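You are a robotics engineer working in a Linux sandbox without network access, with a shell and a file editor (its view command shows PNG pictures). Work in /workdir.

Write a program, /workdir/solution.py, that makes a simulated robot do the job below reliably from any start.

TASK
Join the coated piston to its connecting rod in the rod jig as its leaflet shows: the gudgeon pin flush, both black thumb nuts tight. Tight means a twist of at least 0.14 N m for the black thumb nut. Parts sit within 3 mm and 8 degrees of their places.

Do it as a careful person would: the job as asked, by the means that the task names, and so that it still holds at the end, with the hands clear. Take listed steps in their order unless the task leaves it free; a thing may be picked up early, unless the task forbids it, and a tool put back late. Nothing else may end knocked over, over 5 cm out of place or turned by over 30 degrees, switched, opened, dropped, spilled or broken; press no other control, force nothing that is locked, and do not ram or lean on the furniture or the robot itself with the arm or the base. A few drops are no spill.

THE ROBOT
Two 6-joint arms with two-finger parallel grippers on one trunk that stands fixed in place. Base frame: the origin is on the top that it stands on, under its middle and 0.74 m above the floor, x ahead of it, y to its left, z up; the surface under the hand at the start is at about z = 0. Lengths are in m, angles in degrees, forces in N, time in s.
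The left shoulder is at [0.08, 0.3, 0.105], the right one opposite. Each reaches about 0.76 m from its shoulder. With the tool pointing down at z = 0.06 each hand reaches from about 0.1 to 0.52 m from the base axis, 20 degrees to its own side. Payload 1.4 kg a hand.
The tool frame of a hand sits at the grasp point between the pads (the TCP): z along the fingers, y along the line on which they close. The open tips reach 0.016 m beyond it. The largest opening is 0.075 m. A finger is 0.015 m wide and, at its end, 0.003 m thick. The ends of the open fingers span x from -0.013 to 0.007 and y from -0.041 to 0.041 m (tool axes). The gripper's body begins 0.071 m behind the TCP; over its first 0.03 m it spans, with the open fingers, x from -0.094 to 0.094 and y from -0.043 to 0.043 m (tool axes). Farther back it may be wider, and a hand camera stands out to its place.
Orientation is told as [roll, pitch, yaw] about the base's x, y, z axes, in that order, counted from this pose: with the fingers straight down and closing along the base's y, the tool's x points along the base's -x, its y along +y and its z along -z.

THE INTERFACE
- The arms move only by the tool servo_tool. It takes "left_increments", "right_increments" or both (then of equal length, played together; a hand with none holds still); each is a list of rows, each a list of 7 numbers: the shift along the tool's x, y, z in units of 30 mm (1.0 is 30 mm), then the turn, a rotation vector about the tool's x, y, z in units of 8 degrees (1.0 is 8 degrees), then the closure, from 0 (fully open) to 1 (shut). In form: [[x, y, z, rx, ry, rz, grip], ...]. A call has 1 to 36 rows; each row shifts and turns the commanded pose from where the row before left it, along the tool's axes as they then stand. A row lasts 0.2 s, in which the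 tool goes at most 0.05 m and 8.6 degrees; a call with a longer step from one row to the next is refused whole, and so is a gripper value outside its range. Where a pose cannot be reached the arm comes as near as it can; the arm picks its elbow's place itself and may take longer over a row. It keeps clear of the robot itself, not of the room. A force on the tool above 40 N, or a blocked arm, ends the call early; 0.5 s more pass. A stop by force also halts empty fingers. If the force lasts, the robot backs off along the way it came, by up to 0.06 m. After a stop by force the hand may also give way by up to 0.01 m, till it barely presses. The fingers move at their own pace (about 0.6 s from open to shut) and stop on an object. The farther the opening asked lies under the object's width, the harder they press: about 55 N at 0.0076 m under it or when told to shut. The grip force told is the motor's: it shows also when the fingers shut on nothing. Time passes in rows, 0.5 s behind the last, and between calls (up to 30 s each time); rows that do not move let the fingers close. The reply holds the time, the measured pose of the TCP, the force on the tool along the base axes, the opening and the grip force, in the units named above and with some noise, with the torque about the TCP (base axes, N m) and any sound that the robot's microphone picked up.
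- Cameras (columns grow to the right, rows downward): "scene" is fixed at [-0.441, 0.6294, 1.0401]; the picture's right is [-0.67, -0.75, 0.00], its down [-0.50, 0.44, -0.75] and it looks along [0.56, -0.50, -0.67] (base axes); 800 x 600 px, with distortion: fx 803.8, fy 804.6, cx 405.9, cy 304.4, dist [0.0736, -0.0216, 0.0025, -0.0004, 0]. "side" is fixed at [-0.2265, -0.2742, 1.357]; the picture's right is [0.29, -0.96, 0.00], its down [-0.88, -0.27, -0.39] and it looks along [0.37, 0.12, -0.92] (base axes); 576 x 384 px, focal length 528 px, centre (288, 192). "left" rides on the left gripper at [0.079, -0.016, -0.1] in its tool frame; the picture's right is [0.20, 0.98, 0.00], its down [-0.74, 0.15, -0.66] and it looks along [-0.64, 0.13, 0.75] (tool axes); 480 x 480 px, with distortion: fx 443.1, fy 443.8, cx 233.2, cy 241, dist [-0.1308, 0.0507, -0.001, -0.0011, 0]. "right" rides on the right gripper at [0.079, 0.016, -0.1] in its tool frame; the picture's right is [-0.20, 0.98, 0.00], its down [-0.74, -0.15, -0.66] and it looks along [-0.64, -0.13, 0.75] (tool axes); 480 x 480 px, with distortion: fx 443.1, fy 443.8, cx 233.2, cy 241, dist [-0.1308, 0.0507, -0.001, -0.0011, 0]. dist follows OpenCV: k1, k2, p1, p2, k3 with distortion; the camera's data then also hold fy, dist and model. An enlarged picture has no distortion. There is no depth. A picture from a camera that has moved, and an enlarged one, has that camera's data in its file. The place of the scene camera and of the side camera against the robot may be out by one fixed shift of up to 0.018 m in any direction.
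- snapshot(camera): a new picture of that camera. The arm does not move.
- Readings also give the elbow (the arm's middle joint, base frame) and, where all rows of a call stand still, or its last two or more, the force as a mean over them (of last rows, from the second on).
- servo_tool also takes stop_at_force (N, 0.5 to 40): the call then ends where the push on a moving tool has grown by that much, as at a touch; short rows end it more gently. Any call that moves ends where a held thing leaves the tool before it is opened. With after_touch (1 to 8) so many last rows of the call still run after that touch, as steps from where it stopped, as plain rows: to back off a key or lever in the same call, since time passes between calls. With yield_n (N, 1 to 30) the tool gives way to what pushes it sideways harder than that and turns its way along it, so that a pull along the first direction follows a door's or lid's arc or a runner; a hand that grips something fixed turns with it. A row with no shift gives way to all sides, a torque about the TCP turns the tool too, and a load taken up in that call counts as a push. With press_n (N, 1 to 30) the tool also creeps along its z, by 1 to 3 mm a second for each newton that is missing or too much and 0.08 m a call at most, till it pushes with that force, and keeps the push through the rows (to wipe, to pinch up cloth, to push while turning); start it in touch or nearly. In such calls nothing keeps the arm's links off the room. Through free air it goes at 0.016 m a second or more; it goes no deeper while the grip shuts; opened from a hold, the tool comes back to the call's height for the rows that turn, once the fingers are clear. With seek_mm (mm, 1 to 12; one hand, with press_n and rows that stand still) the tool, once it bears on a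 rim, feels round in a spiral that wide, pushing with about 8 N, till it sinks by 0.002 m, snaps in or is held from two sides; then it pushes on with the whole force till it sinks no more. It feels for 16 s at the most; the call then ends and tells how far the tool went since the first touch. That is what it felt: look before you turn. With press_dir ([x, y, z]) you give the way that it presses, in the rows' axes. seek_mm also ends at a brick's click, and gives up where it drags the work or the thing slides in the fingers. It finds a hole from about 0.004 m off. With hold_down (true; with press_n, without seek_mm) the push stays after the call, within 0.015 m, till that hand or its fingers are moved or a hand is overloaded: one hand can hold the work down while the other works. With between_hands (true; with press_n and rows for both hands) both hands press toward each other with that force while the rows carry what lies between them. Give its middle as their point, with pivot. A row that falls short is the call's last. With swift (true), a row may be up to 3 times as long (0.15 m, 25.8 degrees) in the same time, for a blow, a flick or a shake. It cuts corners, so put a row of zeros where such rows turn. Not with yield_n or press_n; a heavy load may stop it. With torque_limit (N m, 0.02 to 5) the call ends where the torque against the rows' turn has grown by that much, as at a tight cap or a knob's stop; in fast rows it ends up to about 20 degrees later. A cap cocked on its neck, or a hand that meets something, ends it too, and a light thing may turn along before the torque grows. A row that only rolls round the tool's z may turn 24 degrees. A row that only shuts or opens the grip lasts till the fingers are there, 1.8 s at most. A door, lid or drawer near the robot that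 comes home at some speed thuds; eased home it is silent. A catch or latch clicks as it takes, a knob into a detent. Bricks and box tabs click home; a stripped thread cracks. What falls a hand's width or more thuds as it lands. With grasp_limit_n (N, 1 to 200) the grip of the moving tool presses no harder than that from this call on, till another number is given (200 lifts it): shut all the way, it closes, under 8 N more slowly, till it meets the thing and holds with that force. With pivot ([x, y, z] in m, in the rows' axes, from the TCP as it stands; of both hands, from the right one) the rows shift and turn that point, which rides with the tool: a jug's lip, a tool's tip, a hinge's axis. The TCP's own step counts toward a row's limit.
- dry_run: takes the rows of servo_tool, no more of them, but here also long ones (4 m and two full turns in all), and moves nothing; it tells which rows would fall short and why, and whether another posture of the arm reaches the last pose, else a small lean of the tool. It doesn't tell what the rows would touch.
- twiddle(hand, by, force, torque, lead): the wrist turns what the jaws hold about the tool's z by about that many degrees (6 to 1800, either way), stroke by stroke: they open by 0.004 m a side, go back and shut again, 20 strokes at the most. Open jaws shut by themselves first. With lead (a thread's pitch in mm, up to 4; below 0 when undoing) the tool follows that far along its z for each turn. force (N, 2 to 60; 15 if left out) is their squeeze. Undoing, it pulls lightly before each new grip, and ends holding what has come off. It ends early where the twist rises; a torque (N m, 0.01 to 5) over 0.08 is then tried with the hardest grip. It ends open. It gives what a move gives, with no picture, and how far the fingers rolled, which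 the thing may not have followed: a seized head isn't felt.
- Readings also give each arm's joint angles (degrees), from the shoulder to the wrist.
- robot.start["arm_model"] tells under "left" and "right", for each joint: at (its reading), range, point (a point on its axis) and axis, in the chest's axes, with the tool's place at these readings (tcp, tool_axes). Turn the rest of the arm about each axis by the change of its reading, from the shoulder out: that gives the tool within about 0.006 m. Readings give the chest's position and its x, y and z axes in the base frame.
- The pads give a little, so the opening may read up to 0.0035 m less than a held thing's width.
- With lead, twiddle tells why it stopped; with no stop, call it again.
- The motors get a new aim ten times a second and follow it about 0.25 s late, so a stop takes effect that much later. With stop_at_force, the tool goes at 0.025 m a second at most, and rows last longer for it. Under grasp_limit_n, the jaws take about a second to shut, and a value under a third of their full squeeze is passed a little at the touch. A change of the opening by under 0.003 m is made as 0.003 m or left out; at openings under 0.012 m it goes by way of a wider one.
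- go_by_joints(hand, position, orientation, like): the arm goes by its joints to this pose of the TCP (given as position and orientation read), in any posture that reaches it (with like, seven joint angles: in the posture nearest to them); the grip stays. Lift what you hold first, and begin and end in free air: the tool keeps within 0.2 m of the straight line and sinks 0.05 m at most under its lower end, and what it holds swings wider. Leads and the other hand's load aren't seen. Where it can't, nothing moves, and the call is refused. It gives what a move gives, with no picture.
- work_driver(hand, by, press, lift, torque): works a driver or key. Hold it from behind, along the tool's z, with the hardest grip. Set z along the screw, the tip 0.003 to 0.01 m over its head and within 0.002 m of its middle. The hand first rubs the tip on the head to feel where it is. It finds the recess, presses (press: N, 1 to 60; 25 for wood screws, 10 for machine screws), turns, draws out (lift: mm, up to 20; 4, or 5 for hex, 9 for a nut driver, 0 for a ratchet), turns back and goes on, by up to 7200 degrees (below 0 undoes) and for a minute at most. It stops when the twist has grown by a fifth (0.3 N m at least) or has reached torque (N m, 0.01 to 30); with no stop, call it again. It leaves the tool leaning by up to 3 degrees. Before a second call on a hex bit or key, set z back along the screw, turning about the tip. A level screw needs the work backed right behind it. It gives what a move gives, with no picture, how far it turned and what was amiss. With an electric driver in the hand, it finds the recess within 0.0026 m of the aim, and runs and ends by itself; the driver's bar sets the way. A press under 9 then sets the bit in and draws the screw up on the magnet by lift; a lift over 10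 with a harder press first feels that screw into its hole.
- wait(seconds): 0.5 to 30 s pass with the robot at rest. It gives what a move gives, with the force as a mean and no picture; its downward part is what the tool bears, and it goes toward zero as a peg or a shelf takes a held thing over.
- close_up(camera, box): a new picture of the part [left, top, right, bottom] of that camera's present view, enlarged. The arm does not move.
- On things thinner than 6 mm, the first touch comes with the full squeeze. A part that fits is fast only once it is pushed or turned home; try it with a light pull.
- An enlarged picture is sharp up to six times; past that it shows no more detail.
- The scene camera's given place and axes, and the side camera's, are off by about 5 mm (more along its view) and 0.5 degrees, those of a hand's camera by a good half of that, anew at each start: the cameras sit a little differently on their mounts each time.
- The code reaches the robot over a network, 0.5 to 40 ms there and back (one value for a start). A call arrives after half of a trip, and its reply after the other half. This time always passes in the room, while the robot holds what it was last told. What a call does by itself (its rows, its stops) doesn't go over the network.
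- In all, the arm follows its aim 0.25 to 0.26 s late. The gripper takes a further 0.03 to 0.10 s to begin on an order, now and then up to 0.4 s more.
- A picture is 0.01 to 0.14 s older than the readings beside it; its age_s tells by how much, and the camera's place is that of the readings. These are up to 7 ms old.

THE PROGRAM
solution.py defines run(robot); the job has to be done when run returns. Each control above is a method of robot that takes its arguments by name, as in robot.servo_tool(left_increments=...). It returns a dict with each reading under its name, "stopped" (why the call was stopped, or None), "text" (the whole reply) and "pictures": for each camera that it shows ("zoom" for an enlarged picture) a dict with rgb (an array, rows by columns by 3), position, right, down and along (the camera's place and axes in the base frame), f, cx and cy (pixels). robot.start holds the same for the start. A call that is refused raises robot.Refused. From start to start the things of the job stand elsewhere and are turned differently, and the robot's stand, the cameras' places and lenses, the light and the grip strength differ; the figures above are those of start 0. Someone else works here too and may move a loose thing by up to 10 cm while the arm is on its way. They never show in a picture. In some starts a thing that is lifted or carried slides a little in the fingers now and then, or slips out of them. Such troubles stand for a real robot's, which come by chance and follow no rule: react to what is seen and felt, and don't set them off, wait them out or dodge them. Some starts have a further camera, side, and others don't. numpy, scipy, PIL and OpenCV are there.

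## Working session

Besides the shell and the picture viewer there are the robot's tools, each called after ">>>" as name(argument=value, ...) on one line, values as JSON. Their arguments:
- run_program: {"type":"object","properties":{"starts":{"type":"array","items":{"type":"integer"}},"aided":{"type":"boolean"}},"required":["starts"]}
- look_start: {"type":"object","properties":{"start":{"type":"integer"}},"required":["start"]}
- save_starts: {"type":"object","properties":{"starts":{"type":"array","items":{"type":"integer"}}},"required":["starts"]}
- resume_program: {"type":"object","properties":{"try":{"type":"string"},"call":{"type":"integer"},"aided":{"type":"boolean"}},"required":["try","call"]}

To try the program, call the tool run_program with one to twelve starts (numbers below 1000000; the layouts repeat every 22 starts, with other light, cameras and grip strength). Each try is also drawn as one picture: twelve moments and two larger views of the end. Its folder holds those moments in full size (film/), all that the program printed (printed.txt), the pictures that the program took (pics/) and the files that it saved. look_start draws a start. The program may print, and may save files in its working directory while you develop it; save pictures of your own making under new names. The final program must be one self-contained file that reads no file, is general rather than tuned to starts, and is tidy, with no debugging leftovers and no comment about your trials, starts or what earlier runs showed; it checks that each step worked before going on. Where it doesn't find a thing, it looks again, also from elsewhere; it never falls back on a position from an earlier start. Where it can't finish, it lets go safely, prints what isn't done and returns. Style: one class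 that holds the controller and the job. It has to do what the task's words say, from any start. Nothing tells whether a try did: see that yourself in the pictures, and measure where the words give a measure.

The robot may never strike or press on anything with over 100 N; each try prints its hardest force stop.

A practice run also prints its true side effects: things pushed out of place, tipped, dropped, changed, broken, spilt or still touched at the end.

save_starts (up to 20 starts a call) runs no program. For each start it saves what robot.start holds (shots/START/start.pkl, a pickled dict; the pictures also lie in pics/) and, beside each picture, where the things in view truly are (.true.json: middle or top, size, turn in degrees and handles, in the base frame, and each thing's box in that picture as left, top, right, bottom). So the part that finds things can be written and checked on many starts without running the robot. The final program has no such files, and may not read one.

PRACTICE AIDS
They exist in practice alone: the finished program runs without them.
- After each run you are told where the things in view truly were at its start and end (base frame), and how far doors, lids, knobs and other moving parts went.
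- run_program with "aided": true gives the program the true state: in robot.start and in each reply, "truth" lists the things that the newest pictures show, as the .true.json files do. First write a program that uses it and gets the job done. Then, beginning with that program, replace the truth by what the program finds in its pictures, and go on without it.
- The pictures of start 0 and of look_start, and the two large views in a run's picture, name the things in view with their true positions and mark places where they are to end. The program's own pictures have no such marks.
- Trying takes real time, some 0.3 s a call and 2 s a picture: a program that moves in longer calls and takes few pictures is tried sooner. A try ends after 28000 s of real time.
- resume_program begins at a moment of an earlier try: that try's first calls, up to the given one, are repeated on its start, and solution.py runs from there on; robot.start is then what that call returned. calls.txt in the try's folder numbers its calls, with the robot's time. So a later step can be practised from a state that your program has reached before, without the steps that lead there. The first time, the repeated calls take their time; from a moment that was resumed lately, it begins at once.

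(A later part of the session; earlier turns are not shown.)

```bash
cd /workdir && sed -n 1,330p src/i_hands.py
```

```text
    # ------------------------------------------------------------ choosing a hold

    def ease(self, hand, tools):
        """How readily an arm takes some poses: above the table, far from its joints' ends, with the fingers pointing
        down, and unlike those with which the present step has gone wrong."""
        margins = self.margin(hand, backward(self.arms[hand].base, tools))
        ratings = 0.2 * np.minimum(margins, 15) - np.arccos(-tools[..., 2, 2].clip(-1, 1))
        for failed in self.arms[hand].failures:
            ratings -= np.sum(tools[..., :3, :3] * failed[:3, :3], axis=(-1, -2)) > 1 + 2 * np.cos(15 * DEG)
        lowest = (tools[..., 2, :3] @ HAND_CORNERS[hand].T).min(-1) + tools[..., 2, 3]
        return np.where((margins > 2) & (lowest > 0), ratings, -np.inf)

    def rate(self, hand, tools, stop, opening, obstacles, least):
        """How well a hand gets to each of some poses at a stop and away, either backing off or by the stop's move."""
        ways = [tools] + [way for share in (1, 0.5, 0.2) for way in (frame(share * stop.move) @ tools, backed(tools, share * stop.back))]
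        ratings, room = self.ease(hand, np.array(ways)).min(0), np.full(len(tools), np.inf)
        for way in ways:
            left = np.isfinite(ratings) & (room > least)
            if left.any():
                joints = backward(self.arms[hand].base, way[left])
                room[left] = np.minimum(room[left], self.clearance(hand, joints, obstacles, opening, close=True))
        return np.where(room > least, ratings + np.minimum(0.65 * room / MM, 4), -np.inf)

    def best_hold(self, hand, part, holds, stops, obstacles, beaten):
        """Of some holds on a part, the best with which a hand gets to each stop and away again, or None.

        A stop is a pose of the part, the move that it leaves by, how far the empty hand backs off, the fingers' gap to
        the part and the room that they need. Each hold is first rated as if nothing were in the way, and checked only
        when that puts it ahead."""
        alike = KINDS[part.kind].alike
        tools = np.array([stop.pose @ alike @ holds.tools[:, None] for stop in stops])
        ratings, checked = self.ease(hand, tools) + 4, np.zeros(tools.shape[:3], bool)
        while True:
            totals = holds.merits + ratings.max(2).sum(0)
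            best = np.argmax(totals)
            if totals[best] <= beaten:
                return None
            turns = ratings[:, best].argmax(1)
            pending = [k for k, turn in enumerate(turns) if not checked[k, best, turn]]
            if not pending:
                return Record(hand=hand, part=part, stops=stops, rating=totals[best], width=holds.widths[best],
                              tools=alike[turns] @ holds.tools[best])
            k = pending[-1]
            hopes = holds.merits[:, None] + ratings[k] + np.delete(ratings, k, axis=0).max(2).sum(0)[:, None]
            hopes[checked[k]] = -np.inf
            batch = np.argsort(-hopes, axis=None)[:100]
            batch = np.unravel_index(batch[hopes.flat[batch] > beaten - 1e-9], hopes.shape)
            opening = holds.widths[batch[0]].max() + 2 * stops[k].gap
            ratings[k][batch] = self.rate(hand, tools[k][batch], stops[k], opening, obstacles, stops[k].room)
            checked[k][batch] = True

    def surroundings(self, *without):
        """For each hand, what it has to keep from, but for some parts, while the other one is parked."""
        return {hand: self.obstacles(hand, 7 * MM, without, arm_bodies(other, self.arms[other].base, PARKED, WIDEST))
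                for hand, other in OTHER.items()}

    def choose(self, part, holds, courses, surroundings):
        """The best hand and hold for a part, on the best of some courses of stops, or None."""
        best = None
        for hand, stops in product(HANDS, courses):
            best = self.best_hold(hand, part, holds, stops, surroundings[hand], best.rating if best else 0) or best
        return best

    def seat(self, step, gap=0.0, mate=None):
        """Where a step's part has to go, or a gap short of that, going by where one of its mates is."""
        mate = self.placed[mate or step.gates[-1].mate]
        guide = self.placed.get(GUIDES.get(mate.kind), mate)
        axes = guide.pose @ inverse(guide.place)
        return frame(mate.pose[:3, 3] - carry(axes, mate.place[:3, 3])) @ axes @ frame(step.way * gap) @ step.place

    def table_stop(self, pose):
        return Record(pose=pose, move=EZ * LIFT, back=BACK_OFF, gap=PICK_GAP, room=ROOMS[0], step=None)

    def jig_stop(self, step, gap):
        pose = self.seat(step, gap)
        move = self.seat(step, step.run)[:3, 3] - pose[:3, 3]
        return Record(pose=pose, move=move, back=step.back, gap=RELEASE_GAP, room=ROOMS[0], step=step)

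    def plan(self, part, start, goals, surroundings):
        """The best hand, hold and way to take a part from one stop to any of some in the jig, or None."""
        return self.choose(part, setting_grasps(part.kind), [[start, goal] for goal in goals], surroundings)

    def free_poses(self, part, rests):
        """Poses in which a part could lie on a free spot of the table, the roomier and more central ones rather first."""
        cells = self.table_cells()
        bodies = [*self.room.values(), *self.trunk(), *self.things(part)]
        room = distance_field(body_points(bodies, 4 * MM), 0.1)(cells + 5 * MM * EZ) - part.shape.radius
        merits = np.minimum(room, 0.04) - 0.2 * np.linalg.norm(cells - [0.26, -0.04, 0], axis=1)
        while rests and (room > 0.012).any():
            spot = cells[np.argmax(np.where(room > 0.012, merits + self.rng.normal(0, 0.015, len(cells)), -np.inf))]
            yield on_table(part.shape, turned(EZ, self.rng.uniform(0, 360)) @ rests[self.rng.integers(len(rests))], spot)

    def plan_leg(self, part, start, poses, surroundings):
        """The best plan for moving a part to one of some poses on the table, or None. It tips the last of the way itself."""
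        courses = [[start, self.table_stop(tipped(part.kind, pose, [part.pose], LEAN))] for pose in poses]
        return self.choose(part, grasps(part.kind, True), courses, surroundings)

    def plan_relay(self, part, start, goals):
        """A plan to put a part down where it can be taken to a goal from; failing that, in another turn, or at all."""
        kind, surroundings, options = KINDS[part.kind], self.surroundings(part), []
        poses = list(islice(self.free_poses(part, kind.rests * len(kind.rare) + kind.rare), 120))
        for pose in poses:
            onward = self.plan(part, self.table_stop(pose), goals, surroundings)
            leg = onward and self.plan_leg(part, start, [pose], surroundings)
            options += [(leg.rating + 2 * onward.rating, len(options), leg)] if leg else []
            if len(options) > 4:
                break
        if options:
            return max(options)[2]
        others = [pose for pose in poses if nearest_up(part.kind, [part.pose], pose)[2] < 0.7]
        return self.plan_leg(part, start, others[:40], surroundings) or self.plan_leg(part, start, poses[:20], surroundings)

    def open_up(self, part, holds, stops):
        """The best plan for getting to one of some stops, or None.

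        Loose parts that are in the way are moved aside first. Where it is tight even so, the stops ask for less room."""
        courses = [[stop] for stop in stops]
        for room in ROOMS:
            for stop in stops:
                stop.room = room
            for _ in range(4):
                others = [each for each in self.loose() if each is not part and not self.in_jig(each)]
                free = self.choose(part, holds, courses, self.surroundings(part, *others))
                plan = free and self.choose(part, holds, courses, self.surroundings(part))
                if not free or (plan and plan.rating > free.rating - 2.5) or not self.move_aside(others, free):
                    break
            if plan:
                return plan
        return None

    def move_aside(self, parts, plan):
        """Moves that one of some parts away which lies nearest to the hand in a plan; tells whether there was a way to."""
        stop, errand = plan.stops[0], self.errand
        tools = [frame(share * stop.move) @ stop.pose @ plan.tools[0] for share in (0, 1)]
        distances = cKDTree(body_points([body for tool in tools for body in hand_bodies(tool, plan.width)], 6 * MM)).query
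        part = min(parts, key=lambda each: distances(carry(each.pose, each.shape.points))[0].min())
        for rests in (KINDS[part.kind].rests, KINDS[part.kind].rare):
            poses = (pose for pose in islice(self.free_poses(part, rests), 200) if distances(pose[:3, 3])[0] > 0.1)
            leg = self.plan_leg(part, self.table_stop(part.pose), islice(poses, 12), self.surroundings(part))
            if leg:
                self.pick(leg)
                self.put_down(leg.hand, leg.stops[1].pose)
                self.errand = errand
                return True
        return False

    # ------------------------------------------------------------ taking a part and putting it down

    def go(self, hand, tool):
        joints = backward(self.arms[hand].base, tool)
        if self.margin(hand, joints) < -1 or not self.travel(hand, joints):
            raise Trouble('the %s hand found no way' % hand)

    def look_at(self, camera, part, others=()):
        middle = carry(part.pose, part.shape.middle)
        return self.look(camera, [*others, part], middle, 2 * part.shape.radius + 0.05)[-1]

    def pick(self, plan):
        """Takes a part as planned, watching it on the way in, and lifts it."""
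        hand, part, grasp, arm = plan.hand, plan.part, plan.tools[0], self.arms[plan.hand]
        self.errand = plan
        self.park(OTHER[hand])
        self.set_grip(hand, plan.width + 2 * PICK_GAP)
        self.go(hand, backed(part.pose @ grasp, BACK_OFF))
        self.unsettle(part, [2, 2, 0], [0, 0, 3])
        for length in (BACK_OFF, 18 * MM, 0):
            goal = backed(part.pose @ grasp, length)
            if length < BACK_OFF:
                self.shift(hand, backed(goal, 3 * MM * (length == 0)))
                self.settle(hand, goal, goal[:3, 3], spread(1.0 if length == 0 else 2.0, 1.2), length > 0)
            if not self.look_at(hand, part) and length:
                raise Trouble('the %s is not where it was' % part.kind)
        self.settle(hand, part.pose @ grasp, self.tool(hand)[:3, 3], spread(0.7, 0.8), False)
        if np.linalg.norm((part.pose @ grasp - self.tool(hand))[:3, 3]) > 4 * MM:
            raise Trouble('the hand was held up on its way to the %s' % part.kind)
        self.set_grip(hand, 0, grasp_limit_n=KINDS[part.kind].squeeze)
        hold = inverse(self.tool(hand)) @ part.pose
        pinched = carry(hold, grasp[:3, 3])
        upright = rotation(np.cross(hold[:3, :3] @ grasp[:3, 1], EY))
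        hold = frame(pinched * [1, 0, 1], upright) @ frame(-pinched) @ hold
        arm.load, arm.hold, arm.width, arm.misses = part, hold @ grasp @ inverse(plan.tools[1]), plan.width, 0
        self.note(self.readings)
        self.unsettle(part, [1.5, 0.7, 1.5], [1.5, 3, 1.5], self.tool(hand)[:3, :3], anew=True)
        self.check_grip(hand)
        self.shift(hand, frame(plan.stops[0].move) @ self.tool(hand))
        self.check_grip(hand)
        self.look_at(hand, part)

    def holds(self, hand):
        return -4.5 * MM < self.arms[hand].opening - self.arms[hand].width < 3 * MM

    def check_grip(self, hand):
        if not self.holds(hand):
            raise Trouble('the %s is not in the hand' % self.arms[hand].load.kind)

    def check_hold(self, hand, step):
        """Checks that a part which has slid in the fingers can still be set in."""
        arm = self.arms[hand]
        if np.abs(pose_twist(arm.hold @ self.errand.tools[1]) / spread(2.5, 5)).max() > 1:
            obstacles, stop = self.surroundings(arm.load)[hand], self.jig_stop(step, step.drop)
            tools = self.aim(hand, step, step.drop)[None]
            if self.rate(hand, tools, stop, arm.width + 2 * RELEASE_GAP, obstacles, 0.6 * MM)[0] == -np.inf:
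                raise Trouble('the %s has slid in the fingers' % arm.load.kind)

    def carry_to(self, hand, pose):
        """Takes the held part through the air to a pose; it may slide in the fingers on the way."""
        arm = self.arms[hand]
        self.go(hand, pose @ inverse(arm.hold))
        self.check_grip(hand)
        self.unsettle(arm.load, [1, 0.2, 1], [0.5, 2, 0.5], self.tool(hand)[:3, :3])
        self.look_at(hand, arm.load)

    def release(self, hand, back=BACK_OFF):
        """Lets go of the load and backs off."""
        arm, part = self.arms[hand], self.arms[hand].load
        self.set_grip(hand, max(arm.width, arm.opening) + 2 * RELEASE_GAP)
        arm.load = None
        self.unsettle(part, [1, 1, 2], 2, anew=True)
        self.shift(hand, backed(self.tool(hand), back), 3 * MM, False)

    def put_down(self, hand, pose):
        arm, part = self.arms[hand], self.arms[hand].load
        self.carry_to(hand, frame(EZ * LIFT) @ pose)
        for height in (12 * MM, 4 * MM):
            self.shift(hand, frame(EZ * height) @ pose @ inverse(arm.hold))
        self.settle(hand, pose @ inverse(arm.hold), pose[:3, 3], spread((3, 3, 0.8), 1.5), False, 8)
        self.release(hand)
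        pose = tipped(part.kind, part.pose, KINDS[part.kind].rests + KINDS[part.kind].rare, 2 * LEAN)
        self.found(part, pose, carry(pose, part.shape.middle) + EZ)
        if not self.look_at(hand, part):
            raise Trouble('the %s did not stay where it was put' % part.kind)

    def lay_down(self, hand):
        """Puts the held part back where it lay, or else on a free spot, as gently as its hold allows."""
        arm, part, home = self.arms[hand], self.arms[hand].load, self.errand.stops[0].pose
        kind, obstacles, held = KINDS[part.kind], self.surroundings(part)[hand], [frame(axes=part.pose[:3, :3])]
        options = [(kind.rests, 0), (kind.rests, 5), (kind.rare, 0), (kind.rests, 15), (held, 0)]
        spots = (frame(EZ * height * MM) @ pose for rests, height in options for pose in islice(self.free_poses(part, rests), 40))
        for pose in chain([] if self.in_jig(part, home) else [home], spots):
            poses = pose @ kind.alike
            ratings = self.rate(hand, poses @ inverse(arm.hold), self.table_stop(pose), arm.width + 2 * RELEASE_GAP, obstacles, MM)
            if np.isfinite(ratings).any():
                return self.put_down(hand, poses[np.argmax(ratings)])
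        raise Trouble('no spot was found for the %s' % part.kind)

    # ------------------------------------------------------------ bringing a part to its place

    def aim(self, hand, step, gap, mate=None):
        """The tool's pose that has the held part a gap short of its place."""
        return self.seat(step, gap, mate) @ inverse(self.arms[hand].hold)

    def gap(self, part, step, gate):
        """How far a part is short of its place."""
        seat = self.seat(step, 0, gate.mate)
        return (carry(part.pose, gate.point) - carry(seat, gate.point)) @ seat[:3, :3] @ step.place[:3, :3].T @ step.way

    def post_watcher(self, hand, tools, part, pose, gate):
        """Brings the other hand's camera to where it adds most to what is known of how a part stands to a gate.

        The part will be at a pose then and the hand at the first of some poses, all of which the camera keeps clear of."""
        arm, other = self.arms[hand], OTHER[hand]
        worker = [arm_bodies(hand, arm.base, joints, arm.opening) for joints in backward(arm.base, np.array([*tools, self.tool(hand)]))
                  if np.isfinite(joints).all()]
        shown, mates = (part.shape, pose), [(each.shape, each.pose) for each in self.placed.values()]
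        middle, point, scales = carry(pose, part.shape.middle), carry(pose, gate.point), self.scales(gate.fit)
        effects = self.thing_effects(part, point) - self.thing_effects(self.placed[gate.mate], point)
        known = np.linalg.inv(effects @ self.doubt @ effects.T + np.diag(0.2 * gate.fit ** 2))

        def cost(joints):
            view = imagined_view((forward(self.arms[other].base, joints) @ self.arms[other].mount)[:3, 3], middle,
                                 2 * part.shape.radius + 0.05)
            left = blur(view, [shown], worker[0] + mates, point) + blur(view, mates, worker[0] + [shown], point)
            return np.trace(scales @ np.linalg.inv(known + np.linalg.inv(left)) @ scales.T)

        options = self.viewpoints(other, middle, (0.19, 0.3), (0, 55), 8000, sum(worker, [shown]))[:120]
        return any(self.travel(other, joints) for joints in sorted(options, key=cost)[:4])

    def watch_gate(self, hand, step, gate):
        final = self.aim(hand, step, step.drop)
        tools = [self.aim(hand, step, gate.contact + HOVER), final, backed(final, step.back)]
        self.post_watcher(hand, tools, self.arms[hand].load, self.seat(step, gate.contact + HOVER), gate)
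        self.follow(hand, False)

    def watch(self, part, cameras=HANDS):
        """Sights a part and those that are in place; tells whether a camera found it, or None if none could show it."""
        others = [each for each in self.placed.values() if each is not self.jig and each is not part]
        found = [self.look_at(camera, part, others) for camera in cameras]
        return max((each for each in found if each is not None), default=None)

    def inspect(self, part, gate):
        """Sights a part in the jig with both hands, each from where it sees most."""
        for hand in HANDS:
            self.post_watcher(hand, [], part, part.pose, gate)
        return self.watch(part)

    def jostle_mates(self, kept=0.95):
        for mate in self.placed.values():
            if mate is not self.jig:
                self.jostle(mate, kept)

    def follow(self, hand, touching):
        """Sights the held part and its mates again; where they may have touched, all of them may have moved."""
        arm, part = self.arms[hand], self.arms[hand].load
        self.unsettle(part, np.array([0.1, 0.03, 0.1]) * (1 + 2 * touching), 0.15 + 0.3 * touching, self.tool(hand)[:3, :3])
        if touching:
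            self.jostle_mates()
        self.check_grip(hand)
        found = self.watch(part, [hand, OTHER[hand]])
        arm.misses = 0 if found else arm.misses + (found is not None)
        if arm.misses > 2:
            raise Trouble('the %s was lost from sight' % part.kind)

    def steer(self, hand, step, gate, gap, nudge=np.zeros(3)):
        """The tool's goal for a gap, nudged aside where the fit is close, and where the gate's point is now."""
        aside = self.jig.pose[:3, :3] @ (nudge * gate.fit[:3] * (gate.fit[:3] < 0.75 * MM))
        return frame(aside) @ self.aim(hand, step, gap, gate.mate), carry(self.arms[hand].load.pose, gate.point)

    def inward(self, step):
        return -self.jig.pose[:3, :3] @ step.way

    def line_up(self, hand, step, gate, level, free, slack=1.0, nudge=np.zeros(3)):
        """Brings the held part to a level, its gap short of its place, and lines it up there as well as the arm can.

        Where a part sticks that is no longer in free air, it is eased off, lined up and pushed on harder."""
        def off(gap, tolerance):
            return np.linalg.norm(self.error(hand, *self.steer(hand, step, gate, gap, nudge), tolerance))

        part, force, tries = self.arms[hand].load, SHOVE, 0
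        loose = np.maximum(gate.fit, spread(1.2, 1.2)) if free else 2 * gate.fit
```

```bash
cd /workdir && sed -n 330,620p src/i_hands.py; cat src/j_job.py
```

```text
        loose = np.maximum(gate.fit, spread(1.2, 1.2)) if free else 2 * gate.fit
        for _ in range(25):
            gap = self.gap(part, step, gate)
            tries += abs(gap - level) < HOVER
            if off(level, slack * gate.fit) < 1.4 or tries > (7 if free else 3) or force > HARDEST_SHOVE:
                return
            if (gap < gate.contact or not free) and off(gap, np.maximum(2 * loose, spread(5, 5))) > 1:
                raise Trouble('the %s has jammed' % step.name)
            if free and off(gap, loose) > 2.5 and gap > level + 3 * MM:
                self.settle(hand, *self.steer(hand, step, gate, gap), loose)
            elif free and gap > level + 6 * MM:
                self.shift(hand, self.aim(hand, step, max(gap - 0.03, level + 0.3 * (gap - level)), gate.mate), 3 * MM)
            else:
                goal = self.steer(hand, step, gate, max(level, gap - 4 * MM), nudge)
                tolerance = slack * gate.fit if gap < level + 4 * MM else loose
                if not self.advance(hand, *goal, tolerance, free, self.inward(step), force * (not free)):
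                    force += SHOVE
                    self.settle(hand, *self.steer(hand, step, gate, gap + HOVER, nudge), gate.fit, False, 8)
            self.follow(hand, not free)

    def thread(self, hand, step, gate, free):
        """Lines the held part up at a gate and leads it through; where it lands on the rim, tries again a little aside."""
        part = self.arms[hand].load
        for nudge in NUDGES:
            self.line_up(hand, step, gate, gate.contact + HOVER, free, nudge=nudge)
            if self.gap(part, step, gate) > gate.contact + 3 * HOVER:
                break
            for force in [0] if free else [0, 2 * SHOVE]:
                goal = self.steer(hand, step, gate, gate.contact - 2 * ENTERED, nudge)
                self.advance(hand, *goal, 1.4 * gate.fit, False, self.inward(step), force)
                self.follow(hand, True)
                if self.gap(part, step, gate) < gate.contact - ENTERED:
                    return
            self.check_hold(hand, step)
        raise Trouble('the %s did not go in' % step.name)

    def approach(self, hand, step, gate, free):
        """Brings the held part near a gate, and sights it there from two sides."""
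        self.watch_gate(hand, step, gate)
        if self.gap(self.arms[hand].load, step, gate) > gate.contact + 4 * HOVER:
            self.line_up(hand, step, gate, gate.contact + 3 * HOVER, free, 2.5)
        self.watch_gate(hand, step, gate)
        self.check_hold(hand, step)

    def set_in(self, hand, step):
        """Leads the held part through its gates and lets it go."""
        part = self.arms[hand].load
        for gate in step.gates:
            self.approach(hand, step, gate, gate is step.gates[0])
            self.thread(hand, step, gate, gate is step.gates[0])
        self.line_up(hand, step, gate, step.drop, False, 2)
        if self.gap(part, step, gate) > step.drop + 2 * HOVER:
            raise Trouble('the %s did not go home' % step.name)
        if GUIDES.get(part.kind) == 'rod':
            self.line_up(hand, step, CENTRING, step.drop, False)
        self.release(hand, step.back)
        self.jostle_mates(0.8)
        if step.way[2]:
            part.pose = frame(EZ * (THREAD_START * (part.kind == 'nut') - self.gap(part, step, gate))) @ part.pose

    def sits(self, part, step, gap=0.0):
        """Tells whether a part is in its place, or a gap short of it, as far as is known."""
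        limits = np.where(step.gates[-1].fit > 5 * DEG, np.pi, spread(2, 4))
        return np.abs(self.scales(limits) @ gap_at(part.pose[:3, 3], part.pose, self.seat(step, gap))).max() < 1

    def confirm(self, part, step):
        """Checks that a part sits in its place; in doubt, from other sides too."""
        if not (self.watch(part) and self.sits(part, step)) and not (self.inspect(part, step.gates[-1]) and self.sits(part, step)):
            raise Trouble('the %s does not sit right' % step.name)
        part.place, self.placed[step.name], spot = step.place, part, part.pose[:3, 3]
        self.jostle(part, 0)
        part.pose[:3, 3] = spot
        self.watch(part)

    # ------------------------------------------------------------ the pin

    def push(self, hand, part, step, stance, beyond):
        """Drives the pin before the fingertips, from a little behind it to a little beyond its place."""
        gap, force, way = self.gap(part, step, PUSH_GATE), SHOVE, self.inward(step)
        for _ in range(20):
            self.watch(self.placed['piston'])
            tips = self.tool(hand) @ inverse(stance)
            level = (self.seat(step)[:3, 3] - tips[:3, 3]) @ way
            if level < PUSH_GATE.fit[1] - beyond or force > HARDEST_SHOVE:
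                break
            free = level > gap + 6 * MM
            goal = self.seat(step, gap + 2 * MM if free else max(level - 4 * MM, -beyond))
            if not self.advance(hand, goal @ stance, tips[:3, 3], PUSH_GATE.fit * (1 + (level > 5 * MM)), free, way, force * (not free)):
                force += SHOVE
            gap = min(gap, (self.seat(step)[:3, 3] - (self.tool(hand) @ inverse(stance))[:3, 3]) @ way + beyond)
            part.pose = self.seat(step, gap)
            self.jostle_mates()

    def push_home(self, part, ways):
        """Pushes the pin in, from whichever side it stands out, till it is flush."""
        beyond, last = 0, None
        for _ in range(6):
            if not (self.watch(part) or self.inspect(part, PUSH_GATE)):
                raise Trouble('the pin was lost from sight')
            gap, step = max(((self.gap(part, step, PUSH_GATE), step) for step in ways), key=lambda each: each[0])
            if gap < FLUSH:
                return
            beyond, last = min(beyond + gap, 2.5 * MM) if step is last else 0, step
            stop = self.jig_stop(step, 3 * MM)
            stop.move, stop.back, stop.gap = stop.move * (gap + 0.012) / step.run, 0, 0
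            plan = self.open_up(part, pushes(), [stop])
            if not plan:
                break
            hand, tools = plan.hand, [self.seat(step, level) @ plan.tools[0] for level in (0, gap + 0.012)]
            self.park(OTHER[hand])
            self.go(hand, backed(tools[1], 0.02))
            self.set_grip(hand, PUSH_OPENING)
            self.shift(hand, tools[1])
            self.post_watcher(hand, tools, part, self.seat(step, 2 * MM), PUSH_GATE)
            self.push(hand, part, step, plan.tools[0], beyond)
            self.shift(hand, tools[1], 3 * MM, False)
            self.unsettle(part, [0.5, 1.5, 0.5], 1, self.jig.pose[:3, :3], anew=True)
        raise Trouble('the pin could not be pushed flush')

    # ------------------------------------------------------------ the nuts

    def plan_stroke(self, part, step):
        """The hand with the longest stroke for a nut on its stud, and the tool's poses along it in the axes of the nut's seat."""
        options, rolls = [], np.array([turned(EZ, -angle) for angle in range(0, 360, 6)])
        for hand, obstacles in self.surroundings(part).items():
            for grasp, merit in zip(NUT_GRASPS.tools, NUT_GRASPS.merits):
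                stop = Record(move=EZ * (THREAD_START + 3 * MM), back=0)
                free = np.isfinite(self.rate(hand, self.seat(step) @ rolls @ grasp, stop, NUT_OPENING, obstacles, MM))
                for first in np.flatnonzero(free & ~np.roll(free, 1)):
                    count = np.argmin(np.roll(free, -first))
                    options.append((count + 4 * merit, hand, np.roll(rolls, -first, axis=0)[1:count - 1] @ grasp))
        options = [option for option in options if len(option[2]) > 5]
        if not options:
            raise Trouble('the %s cannot be turned' % step.name)
        return max(options, key=lambda option: option[0])[1:]

    def turn_nut(self, hand, tools):
        """Takes a nut, turns it through the tool's poses and lets go; tells whether it got tight on the way."""
        arm = self.arms[hand]
        self.set_grip(hand, 0, grasp_limit_n=NUT_SQUEEZE)
        held = abs(arm.opening - 19 * MM) < 3 * MM
        tight = held and not self.glide(hand, backward(arm.base, tools[1:]), False, torque_limit=TIGHT)
        tight = tight and 'torque' in str(self.readings['stopped']) and abs(arm.opening - 19 * MM) < 3 * MM
        self.set_grip(hand, NUT_OPENING)
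        if not held:
            raise Trouble('the nut is not between the fingers')
        return tight

    def screw_down(self, part, step):
        """Turns a nut down its stud till it is seated and has stopped two strokes in a row by its twist.

        Each stroke is aimed between the stud and the stud's place in the jig, which keeps the rod upright."""
        hand, stroke = self.plan_stroke(part, step)
        arm, gate, lifted, stops = self.arms[hand], step.gates[0], frame(EZ * 3 * MM), 0
        tools = self.seat(step, self.gap(part, step, gate)) @ stroke
        self.park(OTHER[hand])
        self.set_grip(hand, NUT_OPENING)
        self.go(hand, lifted @ tools[np.argmax(np.abs(tools[:, :3, 1] @ self.jig.pose[:3, 1]))])
        self.post_watcher(hand, tools[::3], part, part.pose, gate)
        for _ in range(STROKES):
            here = np.argmax(tools[:, :3, 0] @ self.tool(hand)[:3, 0])
            self.glide(hand, backward(arm.base, np.r_[lifted @ tools[here:0:-1], tools[:1]]))
            self.jostle_mates()
            self.unsettle(part, [0.3, 0.3, 0.6], 0.5)
            self.watch(part)
            gap = self.gap(part, step, gate)
            if not self.entered(part, step):
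                break
            seat = self.seat(step, gap, 'jig')
            seat[:3, 3] += (self.seat(step, gap) - seat)[:3, 3] * [0.5, 0.5, 1]
            tools = seat @ stroke
            self.settle(hand, tools[0], carry(seat, part.shape.middle), spread(1.2, 1.5), False, 8)
            stops = stops + 1 if self.turn_nut(hand, tools) and gap < 1.5 * MM else 0
            if stops == 2:
                return self.shift(hand, lifted @ self.tool(hand), 3 * MM, False)
        raise Trouble('the %s did not get tight' % step.name)

    # ------------------------------------------------------------ the steps

    def loose(self, kind=None):
        return [part for part in self.parts if kind in (None, part.kind) and part.place is None and part.pose is not None]

    def plan_pick(self, parts, goals):
        """A plan to take one of some parts to a goal, or else by way of the table, or None."""
        plans = [self.plan(part, self.table_stop(part.pose), goals, self.surroundings(part)) for part in parts]
        for part in parts:
            start = self.table_stop(part.pose)
            if not any(plans) and self.open_up(part, grasps(part.kind, True), [start]):
                plans = [self.plan(part, start, goals, self.surroundings(part)) or self.plan_relay(part, start, goals)]
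        return max(filter(None, plans), key=lambda plan: plan.rating, default=None)

    def fetch(self, ways):
        """Takes a part for a step in a hold that it can be set in with; one that lies in the jig comes first."""
        kind, goals = ways[0].kind, [self.jig_stop(step, step.drop) for step in ways]
        if any(part.kind == kind for part in self.missing()):
            raise Trouble('a %s was not found' % kind)
        parts = [part for part in self.loose(kind) if self.in_jig(part)] or self.loose(kind)
        if self.open_up(parts[0], setting_grasps(kind), goals):
            for plan in islice(iter(lambda: self.plan_pick(parts, goals), None), 4):
                self.pick(plan)
                if plan.stops[1].step:
                    return plan
                self.put_down(plan.hand, plan.stops[1].pose)
        raise Trouble('no way was found to take the %s' % ways[0].name)

    def in_jig(self, part, pose=None):
        x, y, z = carry(inverse(self.jig.pose) @ (part.pose if pose is None else pose), part.shape.middle)
        return abs(x) < 0.045 and abs(y) < 0.03 + 0.05 * (z > 0.035)

    def entered(self, part, step):
        """Tells whether a part is in its place, or, if it is the pin or a nut, on its way there."""
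        gap = self.gap(part, step, step.gates[-1])
        if part.kind == 'nut':
            return gap < STUD_GATE.contact and np.linalg.norm(part.pose[:3, 3] - self.seat(step, max(gap, 0))[:3, 3]) < 4 * MM
        return self.sits(part, step, np.clip(gap, 0, 40 * MM) * (part.kind == 'pin'))

    def attempt(self, ways):
        begun = [(part, step) for part, step in product(self.loose(ways[0].kind), ways) if self.entered(part, step)]
        if begun:
            part, step = begun[0]
            self.errand = Record(part=part, stops=[], tools=[])
        else:
            plan = self.fetch(ways)
            part, step = plan.part, plan.stops[1].step
            self.carry_to(plan.hand, self.seat(step, step.run))
            self.set_in(plan.hand, step)
        if part.kind == 'pin':
            self.push_home(part, ways)
        if part.kind == 'nut':
            self.screw_down(part, step)
        self.confirm(part, step)

    def empty_hands(self):
        """Puts back what a hand still holds, and parks both."""
        for hand, arm in self.arms.items():
            if arm.load and self.holds(hand):
                step = self.errand.stops[1].step
                if step and self.in_jig(arm.load):
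                    out = self.seat(step, step.run) - self.seat(step, self.gap(arm.load, step, step.gates[-1]))
                    self.shift(hand, frame(out[:3, 3]) @ self.tool(hand), 3 * MM, False)
                self.lay_down(hand)
            elif arm.load:
                self.release(hand)
            elif self.clearance(hand, self.joints(hand)[None], self.obstacles(hand), arm.opening)[0] < 5 * MM:
                self.shift(hand, backed(self.tool(hand), BACK_OFF), 3 * MM, False)
        for hand in HANDS:
            self.park(hand)

    def shows_at(self, part, pose, step):
        """Tells whether a part can be seen at about some pose in the jig; if not, it counts as missing."""
        part.pose = pose
        self.unsettle(part, 2, 3, anew=True)
        if not self.inspect(part, step.gates[-1]):
            part.pose = None
        for hand in HANDS:
            self.park(hand)
        return part.pose is not None

    def regroup(self, ways):
        """After a mishap: empties the hands and finds the part that was being handled anew.

        It is looked for where it was last, then on the table, and then in its place, into which it may have fallen."""
        self.empty_hands()
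        errand = self.errand
        if not errand or errand.part.place is not None:
            return self.recover()
        for stop, tool in zip(errand.stops, errand.tools):
            self.arms[errand.hand].failures.append(stop.pose @ tool)
        part, last = errand.part, errand.last if errand.part.pose is None else errand.part.pose
        self.errand = Record(part=part, last=last, stops=[], tools=[])
        inside, part.pose = self.in_jig(part, last), None
        if not (inside and self.shows_at(part, last, ways[0])):
            self.recover(last[:3, 3])
        if inside and part.pose is None and part.kind != 'pin':
            self.shows_at(part, self.seat(ways[0]), ways[0])

    def do(self, ways):
        """Carries out a step, starting afresh where something goes wrong; tells whether it is done."""
        self.errand = None
        for arm in self.arms.values():
            arm.failures = []
        for attempt in range(ATTEMPTS):
            try:
                if attempt:
                    self.regroup(ways)
                self.attempt(ways)
                return True
            except self.mishaps as trouble:
                print('At the %s: %s.' % (ways[0].name, trouble))
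        return False

    def go_over(self, ways):
        """Looks again at a step that is done, and mends it if later work has disturbed it; tells whether it holds."""
        part = self.placed.pop(ways[0].name)
        self.jostle(part, 0.5)
        part.place = None
        self.inspect(part, ways[0].gates[-1])
        return self.do(ways)

    def let_go(self):
        for _ in range(ATTEMPTS):
            try:
                return self.empty_hands()
            except self.mishaps as trouble:
                print('In letting go: %s.' % trouble)

    def run(self):
        """Carries out the leaflet's steps in order, then goes over the first nut and the pin once more."""
        steps = {ways[0].name: ways for ways in STEPS}
        tasks = [(self.do, ways) for ways in STEPS] + [(self.go_over, steps[name]) for name in ('near nut', 'gudgeon pin')]
        try:
            self.survey()
            while tasks and tasks[0][0](tasks[0][1]):
                tasks.pop(0)
        except self.mishaps as trouble:
            print('Giving up: %s.' % trouble)
        self.let_go()
        left = dict.fromkeys(ways[0].name for _, ways in tasks)
        print('Not done: %s.' % ', '.join(left) if left else 'The piston is on its rod: the pin is flush and both nuts are tight.')
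```

```bash
cd /workdir && cat src/g_look.py src/h_parts.py
```

```text
    # ------------------------------------------------------------ looking

    def find_mount(self, hand):
        """Where a hand's camera truly sits on the tool, from how it sees the fingers."""
        view, tool = make_view(self.robot.start['pictures'][hand]), read_tool(self.robot.start, hand)
        *fingers, palm = hand_bodies(tool, self.arms[hand].opening)
        fits = [fit([view], fingers, [palm], view.pose, spread([3, 3, 5], 0.12), (22, 14, 8, 5, 3, 3),
                    view.pose @ frame((0, 0, depth)) @ inverse(view.pose), 4) for depth in (-0.004, 0, 0.004)]
        return inverse(max(fits, key=lambda each: each.score).move @ tool) @ view.pose

    def picture(self, camera, around=None, size=None):
        """A view from a camera, whole or enlarged to a size round a point."""
        self.loosen()
        if around is None:
            view = make_view(self.robot.snapshot(camera=camera)['pictures'][camera])
            self.wood.setdefault(camera, wood_hue(view))
            self.lenses[camera] = Record(camera=camera, pose=view.pose, focal=view.focal, centre=view.centre, size=view.size)
        else:
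            whole = self.lenses[camera]
            self.place_view(whole)
            half = np.clip(size * pixels_per_metre(whole, around) / 2, whole.size[0] / 12, whole.size[1] / 2 - 1)
            middle = np.clip(project(whole, around), half, whole.size - 1 - half)
            box = np.r_[middle - half, middle + half].round().astype(int).tolist()
            view = make_view(self.robot.close_up(camera=camera, box=box)['pictures']['zoom'])
        view.camera = camera
        self.place_view(view)
        return view

    def place_view(self, view):
        """Gives a new view its camera's true pose, as far as it is known, and what of the robot may hide things."""
        view.screens = self.trunk() + [(shape, pose) for hand in HANDS for shape, pose in self.bodies(hand)
                                       if shape is not CAMERA_BODY.get(view.camera)]
        if view.camera in HANDS:
            view.pose = self.tool(view.camera) @ self.arms[view.camera].mount

    # ------------------------------------------------------------ one Kalman filter for the arms, cameras and parts

    def allot(self, spreads):
        """Makes room in the covariance for some further errors."""
        start = len(self.doubt)
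        self.doubt = block_diag(self.doubt, np.diag(np.square(spreads)))
        return slice(start, len(self.doubt))

    def tool_effects(self, hand, point):
        """How a point of a hand moves and turns for each of the errors."""
        arm, effects = self.arms[hand], np.zeros((6, len(self.doubt)))
        joints = joint_effects(arm.base, self.joints(hand), point)
        effects[:, arm.slot] = np.c_[joints, joints, np.eye(6, 3), np.zeros((6, 6))]
        return effects

    def camera_effects(self, hand, point):
        effects = self.tool_effects(hand, point)
        effects[:, self.arms[hand].slot][:, MOUNT] = twist_effects(self.tool(hand), point)
        return effects

    def thing_effects(self, thing, point):
        effects = np.zeros((6, len(self.doubt)))
        for hand, arm in self.arms.items():
            if arm.load is thing:
                effects = self.tool_effects(hand, point)
        effects[:, thing.slot] = twist_effects(thing.pose, point)
        return effects

    def fade(self, slot, kept, spreads):
        """Forgets a share of what was learnt about some errors, which have these spreads when nothing is known."""
        self.doubt[:, slot] *= kept
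        self.doubt[slot] = (self.doubt[slot].T * kept).T
        self.doubt[slot, slot] += np.diag((1 - kept ** 2) * np.square(spreads))

    def loosen(self):
        """Forgets what was learnt about the joints' play, as far as they have moved since."""
        for arm in self.arms.values():
            moved, kept = np.abs(arm.read - arm.sighted), np.ones(len(ARM_DOUBT))
            if moved.max() > 0.1 * DEG:
                kept[PLAY] = np.exp(-(moved + 0.3 * moved.max()) / (6 * DEG) - 0.02)
                self.fade(arm.slot, kept, ARM_DOUBT)
                arm.errors, arm.sighted = arm.errors * kept, arm.read
        self.note(self.readings)

    def jostle(self, part, kept):
        """Allows for a part that is in place having moved within its play."""
        place = self.jig.pose @ part.place
        part.pose = place @ twist_pose(kept * pose_twist(inverse(place) @ part.pose))
        self.fade(part.slot, kept, KINDS[part.kind].play)

    def unsettle(self, part, millimetres, degrees, axes=None, anew=False):
        """Allows for a part having moved by about so much, along and about some axes through its middle."""
        middle = carry(part.pose, part.shape.middle)
        moves = np.linalg.solve(twist_effects(part.pose, middle), twist_effects(frame(middle, axes), middle))
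        moves = moves * spread(millimetres, degrees)
        if anew:
            self.doubt[part.slot] = self.doubt[:, part.slot] = 0
        self.doubt[part.slot, part.slot] += moves @ moves.T

    def correct(self, change):
        for part in self.parts:
            if part.pose is not None:
                part.pose = part.pose @ twist_pose(change[part.slot])
        for thing, hand in product([self.jig, *self.parts], HANDS):
            thing.biases[hand].value += change[thing.biases[hand].slot]
        for hand, arm in self.arms.items():
            arm.errors = arm.errors + change[arm.slot]
            arm.base = frame(arm.errors[SHIFT]) @ ARM_BASE[hand]
            arm.mount = twist_pose(arm.errors[MOUNT]) @ arm.given_mount
            if arm.load:
                arm.hold = arm.hold @ twist_pose(change[arm.load.slot])
        self.note(self.readings)

    def sight(self, view, thing):
        """Fits a thing to a view and learns from it; tells whether it was there, or None if it could not show.

        A fit has a bias that stays while the thing is seen from the same side. A part that is not yet in place and
        not quite where it should be is taken to have slid, if it fits well nearby."""
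        middle, screens = carry(thing.pose, thing.shape.middle), self.things(thing)
        count = len(visible_edges(view, [(thing.shape, thing.pose)], screens, 4)[0])
        if count < max(25, 0.25 * min(pixels_per_metre(view, middle) * thing.shape.radius, 200)):
            return None
        bias, sight = thing.biases[view.camera], unit(view.pose[:3, 3] - middle) @ thing.pose[:3, :3]
        kept = np.exp(-angle_between(sight, bias.sight) / 20 - abs(np.log(count / bias.count)) - 0.005)
        self.fade(bias.slot, kept, np.ones(6))
        bias.value, bias.sight, bias.count = kept * bias.value, sight, count
        effects = self.thing_effects(thing, middle) - self.camera_effects(view.camera, middle)
        slack = np.sqrt(np.diag(effects @ self.doubt @ effects.T))
        effects[:, bias.slot] = root = square_root(blur(view, [(thing.shape, thing.pose)], screens, middle, spread(3, 3)))

        def seeming():
            return frame(middle) @ twist_pose(root @ bias.value) @ frame(-middle) @ thing.pose

        prior = effects @ self.doubt @ effects.T
        result = locate(view, thing.shape, seeming(), screens, prior, np.minimum(slack, np.sqrt(np.diag(prior))), self.rng)
        if thing.place is None and (result.score < LEAST_SCORE or result.twist @ np.linalg.solve(prior, result.twist) > 25):
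            wider = prior + np.diag(spread(3, 3) ** 2)
            other = locate(view, thing.shape, seeming(), screens, wider, np.sqrt(np.diag(wider)), self.rng)
            if other.score > max(LEAST_SCORE, result.score + 0.03):
                self.unsettle(thing, 3, 3)
                prior, result = wider, other
        if result.score < LEAST_SCORE - 0.04:
            return False
        seen = inverse(view.pose) @ result.move @ seeming()
        for _ in range(3):
            self.correct(self.doubt @ effects.T @ np.linalg.solve(prior, gap_at(middle, seeming(), view.pose @ seen)))
            self.place_view(view)
        gain = self.doubt @ effects.T @ np.linalg.inv(prior)
        self.doubt = self.doubt - gain @ (prior - result.covariance) @ gain.T
        return True

    def look(self, camera, things, point, size):
        """Enlarges what lies round a point and sights the jig and some things in it; tells how that went for each."""
        view = self.picture(camera, point, size)
        self.sight(view, self.jig)
        return [self.sight(view, thing) for thing in things]

    # ------------------------------------------------------------ finding the jig and what stands round it

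    def jig_in(self, view):
        """The pose of the jig in a view from afar, or None."""
        bench = silhouette(view, [(mesh(block(150, 480, -400, 150, 0, 100)), np.eye(4))]) & ~silhouette(view, view.screens)
        green = colour_maps(view, self.wood[view.camera])['green']
        poses = [frame(spot * [1, 1, 0]) @ turned(EZ, yaw)
                 for spot in blob_spots(view, green * bench, 0.05, 0.055, 4) for yaw in range(-30, 31, 10)]
        fits = search(view, JIG, poses, [], FLAT, 0.05)
        if not fits or fits[0].score < LEAST_SCORE or fits[0].count < 120:
            return None
        return frame(ray_at_height(view, project(view, fits[0].pose[:3, 3]), 0)) @ turned(EZ, rotation_vector(fits[0].pose)[2] / DEG)

    def find_jig(self):
        """Finds the jig, and the leaflet beside it, from afar; the arms swing aside where they are in the way."""
        leaflet = None
        for swing in (25, 0, -35):
            for hand, side in zip(HANDS, (1, -1)):
                self.travel(hand, PARKED + [side * swing * DEG, 0, 0, 0, 0, 0])
            for camera in sorted(self.robot.start['pictures'], key=lambda camera: camera in HANDS):
                if self.jig.pose is None or (leaflet is None and camera not in HANDS):
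                    view = self.picture(camera)
                    jig = self.jig_in(view)
                    if jig is not None:
                        leaflet = self.leaflet_in(view, jig)
                        self.jig.pose = jig if self.jig.pose is None or leaflet is not None else self.jig.pose
            if self.jig.pose is not None:
                self.room['furniture'] = (FURNITURE, self.jig.pose)
                self.room['leaflet'] = (LEAFLET_ZONE, self.jig.pose) if leaflet is None else (LEAFLET_ROOM, leaflet)
            if leaflet is not None:
                break
        if self.jig.pose is None:
            raise Trouble('the jig was not found')

    def leaflet_in(self, view, jig):
        """The pose of the leaflet in a view from afar, or None."""
        poses = [jig @ frame((0.2, y, 0)) @ turned(EZ, yaw) for y in (-0.1, 0, 0.1) for yaw in range(-8, 9, 2)]
        white = colour_maps(view, self.wood[view.camera])['white']
        covered = silhouette(view, view.screens, 4)
        fits = search(view, LEAFLET, poses, [], FLAT * [1, 1, 0.1, 0.2, 0.2, 1], 0.06, 6)
        matches = [colour_match(view, white, LEAFLET, each.pose, covered) for each in fits]
        scores = [each.score * np.sqrt(shown) * (inside - around) for each, (shown, inside, around) in zip(fits, matches)]
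        best = fits[np.argmax(scores)]
        return lowered(view.pose[:3, 3], LEAFLET, best.pose) if max(scores) > 0.2 and abs(best.pose[2, 3]) < 0.03 else None

    def find_tray(self, view):
        usual = self.jig.pose @ frame((-0.082, -0.205, 0))
        if 'tray' not in self.room and len(visible_edges(view, [(TRAY, usual)], [], 4)[0]) > 150:
            best = search(view, TRAY, [usual @ turned(EZ, yaw) for yaw in range(-6, 7, 3)], [], FLAT, 0.04)[0]
            if best.score > 0.5:
                self.room['tray'] = (TRAY, lowered(view.pose[:3, 3], TRAY, best.pose))

    def park(self, hand):
        return self.travel(hand, PARKED)

    def calibrating_views(self, hand, count=5):
        """Looks at the jig from postures as unlike each other as may be, view by view."""
        options = self.viewpoints(hand, carry(self.jig.pose, JIG.middle), (0.24, 0.4), (35, 90), 5000)
        tried, good = [], 0
        while good < count and len(tried) < 3 * count and len(options):
            if good:
                choice = np.argmax(np.linalg.norm(options[:, None] - tried, axis=2).min(1))
            else:
                choice = np.argmin(np.linalg.norm(options - np.median(options, axis=0), axis=1))
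            tried.append(options[choice])
            options = np.delete(options, choice, axis=0)
            if self.travel(hand, tried[-1]):
                view = self.picture(hand)
                if self.sight(view, self.jig):
                    good += 1
                    if good > 1:
                        yield view
        if good < 3:
            raise Trouble('the %s hand could not see the jig' % hand)

    def cells_shown(self, view, cells, screens):
        """Tells for each spot of the table whether a view shows it, and all round it, sharply enough."""
        points = (cells[:, None] + [[0.03, 0, 0.01], [-0.03, 0, 0.01], [0, 0.03, 0.01], [0, -0.03, 0.01]]).reshape(-1, 3)
        seen = carry(inverse(view.pose), points)
        spots = pixels(view, seen)
        shown = ((spots > 0) & (spots < view.size)).all(1) & (np.linalg.norm(seen, axis=1) < 0.5)
        shown &= unit(view.pose[:3, 3] - points)[:, 2] > 0.6
        shown[shown] = ~hidden(view, seen[shown], front_triangles(view, screens + [(POSTS, self.jig.pose)]))
        return shown.reshape(-1, 4).all(1)

    def scanning_views(self, hand, cells):
        """Takes views from above, one by one, till the hand has seen what it can of some spots of the table."""
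        arm = self.arms[hand]
        options = np.concatenate([self.viewpoints(hand, cell, (0.25, 0.42), (50, 90), 300)[:10]
                                  for cell in cells[::len(cells) // 25 + 1]] + [np.zeros((0, 6))])
        lens, shown = Record(**vars(self.lenses[hand])), np.zeros((len(options), len(cells)), bool)
        for k, tool in enumerate(forward(arm.base, options)):
            lens.pose = tool @ arm.mount
            shown[k] = self.cells_shown(lens, cells, hand_bodies(tool, arm.opening))
        while shown.any():
            choice = np.argmax(shown.sum(1))
            shown[choice] = False
            if self.travel(hand, options[choice]):
                view = self.picture(hand)
                self.sight(view, self.jig)
                shown &= ~self.cells_shown(view, cells, view.screens)
                yield view

    def table_cells(self):
        """Spots of the table where a part may lie: not under the robot or the leaflet."""
        cells = carry(self.jig.pose, [(x, y, 0) for x in np.arange(-0.23, 0.27, 0.035) for y in np.arange(-0.32, 0.32, 0.035)])
        for centre in (ARM_BASE['left'], ARM_BASE['right'], np.eye(4)):
            cells = cells[np.linalg.norm(cells - centre[:3, 3], axis=1) > 0.1]
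        leaflet, pose = self.room['leaflet']
        beyond = (carry(inverse(pose), cells)[:, :2] > leaflet.points[:, :2].min(0)).all(1)
        beyond &= carry(inverse(pose), cells)[:, 1] < leaflet.points[:, 1].max()
        return cells[(cells[:, 0] > 0.06) & ~beyond]

    # ------------------------------------------------------------ finding the parts

    def prepare(self, view):
        """Adds to a view its colours, and marks the pixels that show known things."""
        view.screens = view.screens + [(POSTS, self.jig.pose)] + self.things(self.jig)
        view.colours = colour_maps(view, self.wood[view.camera])
        view.known = silhouette(view, view.screens + [self.room['furniture'], self.room['leaflet']], 3)
        plate = silhouette(view, [(JIG, self.jig.pose)], 2) & ~view.known
        if plate.any():
            lines, scale = np.zeros(plate.shape, np.uint8), pixels_per_metre(view, self.jig.pose[:3, 3])
            for spot in project(view, visible_edges(view, [(JIG, self.jig.pose)], [], 2)[0]):
                cv2.circle(lines, spot.round().astype(int), int(2 * MM * scale) + 1, 1, -1)
            differs = standing_out(view, scale) * (lines == 0)
            for colour in ('grey', 'black', 'white'):
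                view.colours[colour][plate] *= differs[plate]
        for likeness in view.colours.values():
            likeness *= ~view.known

    def floors(self, shape, pose):
        """The heights that a part can rest on where it is: the table's, and the plate's or the tray's if it is over them."""
        floors = [0.0]
        for (support, place), height in (((JIG, self.jig.pose), PLATE), (self.room.get('tray', (TRAY, None)), TRAY_HEIGHT)):
            if place is not None:
                over = np.abs(carry(inverse(place) @ pose, shape.points)[:, :2]) < support.points[:, :2].max(0) + 3 * MM
                floors += [height * MM] * int(over.all(1).any())
        return floors

    def found(self, part, pose, eye):
        """Takes a pose for a loose part, slid along the line from an eye onto what it rests on."""
        floors, lowest = self.floors(part.shape, pose), carry(pose, part.shape.points)[:, 2].min()
        part.pose = lowered(eye, part.shape, pose, min(floors, key=lambda floor: abs(floor - lowest)))
        self.unsettle(part, [4, 4, 0.7 if len(floors) == 1 else 3], [4, 4, 5], anew=True)

    def missing(self):
        return [part for part in self.parts if part.pose is None]

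    def candidates(self, view, kind, quest):
        """Fits of a kind of part at those spots of the work area where a view shows its colour."""
        shape, fits = SHAPES[kind], []
        likeness = view.colours[KINDS[kind].colour] * silhouette(view, [(WORK_AREA, self.jig.pose)])
        for spot in blob_spots(view, likeness, shape.radius, shape.radius / 2, 5):
            fits.append(part_fit(view, kind, lying_poses(kind, quest.rests, spot), quest.slack, 0.7 * shape.radius, 2))
        return sorted((each for each in fits if each.shown > 0.6 and each.score > 0.3 and each.merit > 0.22),
                      key=lambda each: -each.merit)

    def identify(self, camera, part, quest, pose):
        """Enlarges a supposed part; tells whether it is that one."""
        middle = carry(pose, part.shape.middle)
        view = self.picture(camera, middle, 2 * part.shape.radius + 0.03)
        self.prepare(view)
        best = part_fit(view, part.kind, [pose] + lying_poses(part.kind, quest.rests, middle), quest.slack, 0.012, 4)
        stands_out = best.colour > best.around + 0.25 or KINDS[part.kind].colour != 'white'
        if best.score < quest.least or best.shown < 0.7 or best.colour < 0.3 or not stands_out:
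            return False
        for kind in {other.kind for other in self.missing() if other.shape.radius > part.shape.radius}:
            rival = part_fit(view, kind, lying_poses(kind, KINDS[kind].rests, middle), KINDS[kind].slack, 0.025, 3)
            if rival.score > LEAST_SCORE and rival.colour > 0.3 and rival.merit > 0.8 * best.merit:
                if np.linalg.norm(carry(rival.pose, SHAPES[kind].middle) - middle) < 0.6 * SHAPES[kind].radius:
                    return False
        self.found(part, best.pose, view.pose[:3, 3])
        return True

    def examine(self, view, thorough=False):
        """Finds those missing parts that a new view shows; a thorough look allows for any way in which they may lie."""
        self.find_tray(view)
        self.prepare(view)
        for part in self.missing():
            kind = KINDS[part.kind]
            quest = Record(rests=kind.rests, slack=kind.slack, least=LEAST_SCORE + 0.05)
            if thorough:
                quest = Record(rests=kind.rests + kind.rare, slack=LEANING, least=LEAST_SCORE)
            if any(self.identify(view.camera, part, quest, each.pose) for each in self.candidates(view, part.kind, quest)[:2]):
                self.place_view(view)
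                self.prepare(view)

    def scan(self, hand, cells, thorough):
        """Looks for the missing parts at some spots of the table; gives the spots that were not seen."""
        if self.missing() and len(cells):
            for view in self.scanning_views(hand, cells):
                cells = cells[~self.cells_shown(view, cells, view.screens)]
                self.examine(view, thorough)
                if not self.missing():
                    break
        return cells

    def survey(self):
        """Finds the jig, learns both arms' errors from it and finds the parts."""
        self.find_jig()
        self.room['unseen'] = (WORK_AREA, self.jig.pose)
        cells = self.table_cells()
        for hand in HANDS:
            for view in self.calibrating_views(hand):
                cells = cells[~self.cells_shown(view, cells, view.screens)]
                self.examine(view)
            near = cells[:, 1] > (0.05 if hand == 'left' else -1)
            cells = np.r_[cells[~near], self.scan(hand, cells[near], False)]
            self.park(hand)
        self.recover()

    def recover(self, spot=None):
        """Looks for the missing parts, in any turn that they can lie in: round a spot first, then all over the table."""
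        self.room['unseen'] = (WORK_AREA, self.jig.pose)
        everywhere = self.table_cells()
        near = [] if spot is None else everywhere[np.linalg.norm((everywhere - spot)[:, :2], axis=1) < 0.125]
        for cells in (near, everywhere):
            for hand in HANDS if len(near) and spot[1] > 0.05 else HANDS[::-1]:
                if self.missing() and len(cells):
                    cells = self.scan(hand, cells, True)
                    self.park(hand)
        del self.room['unseen']
```

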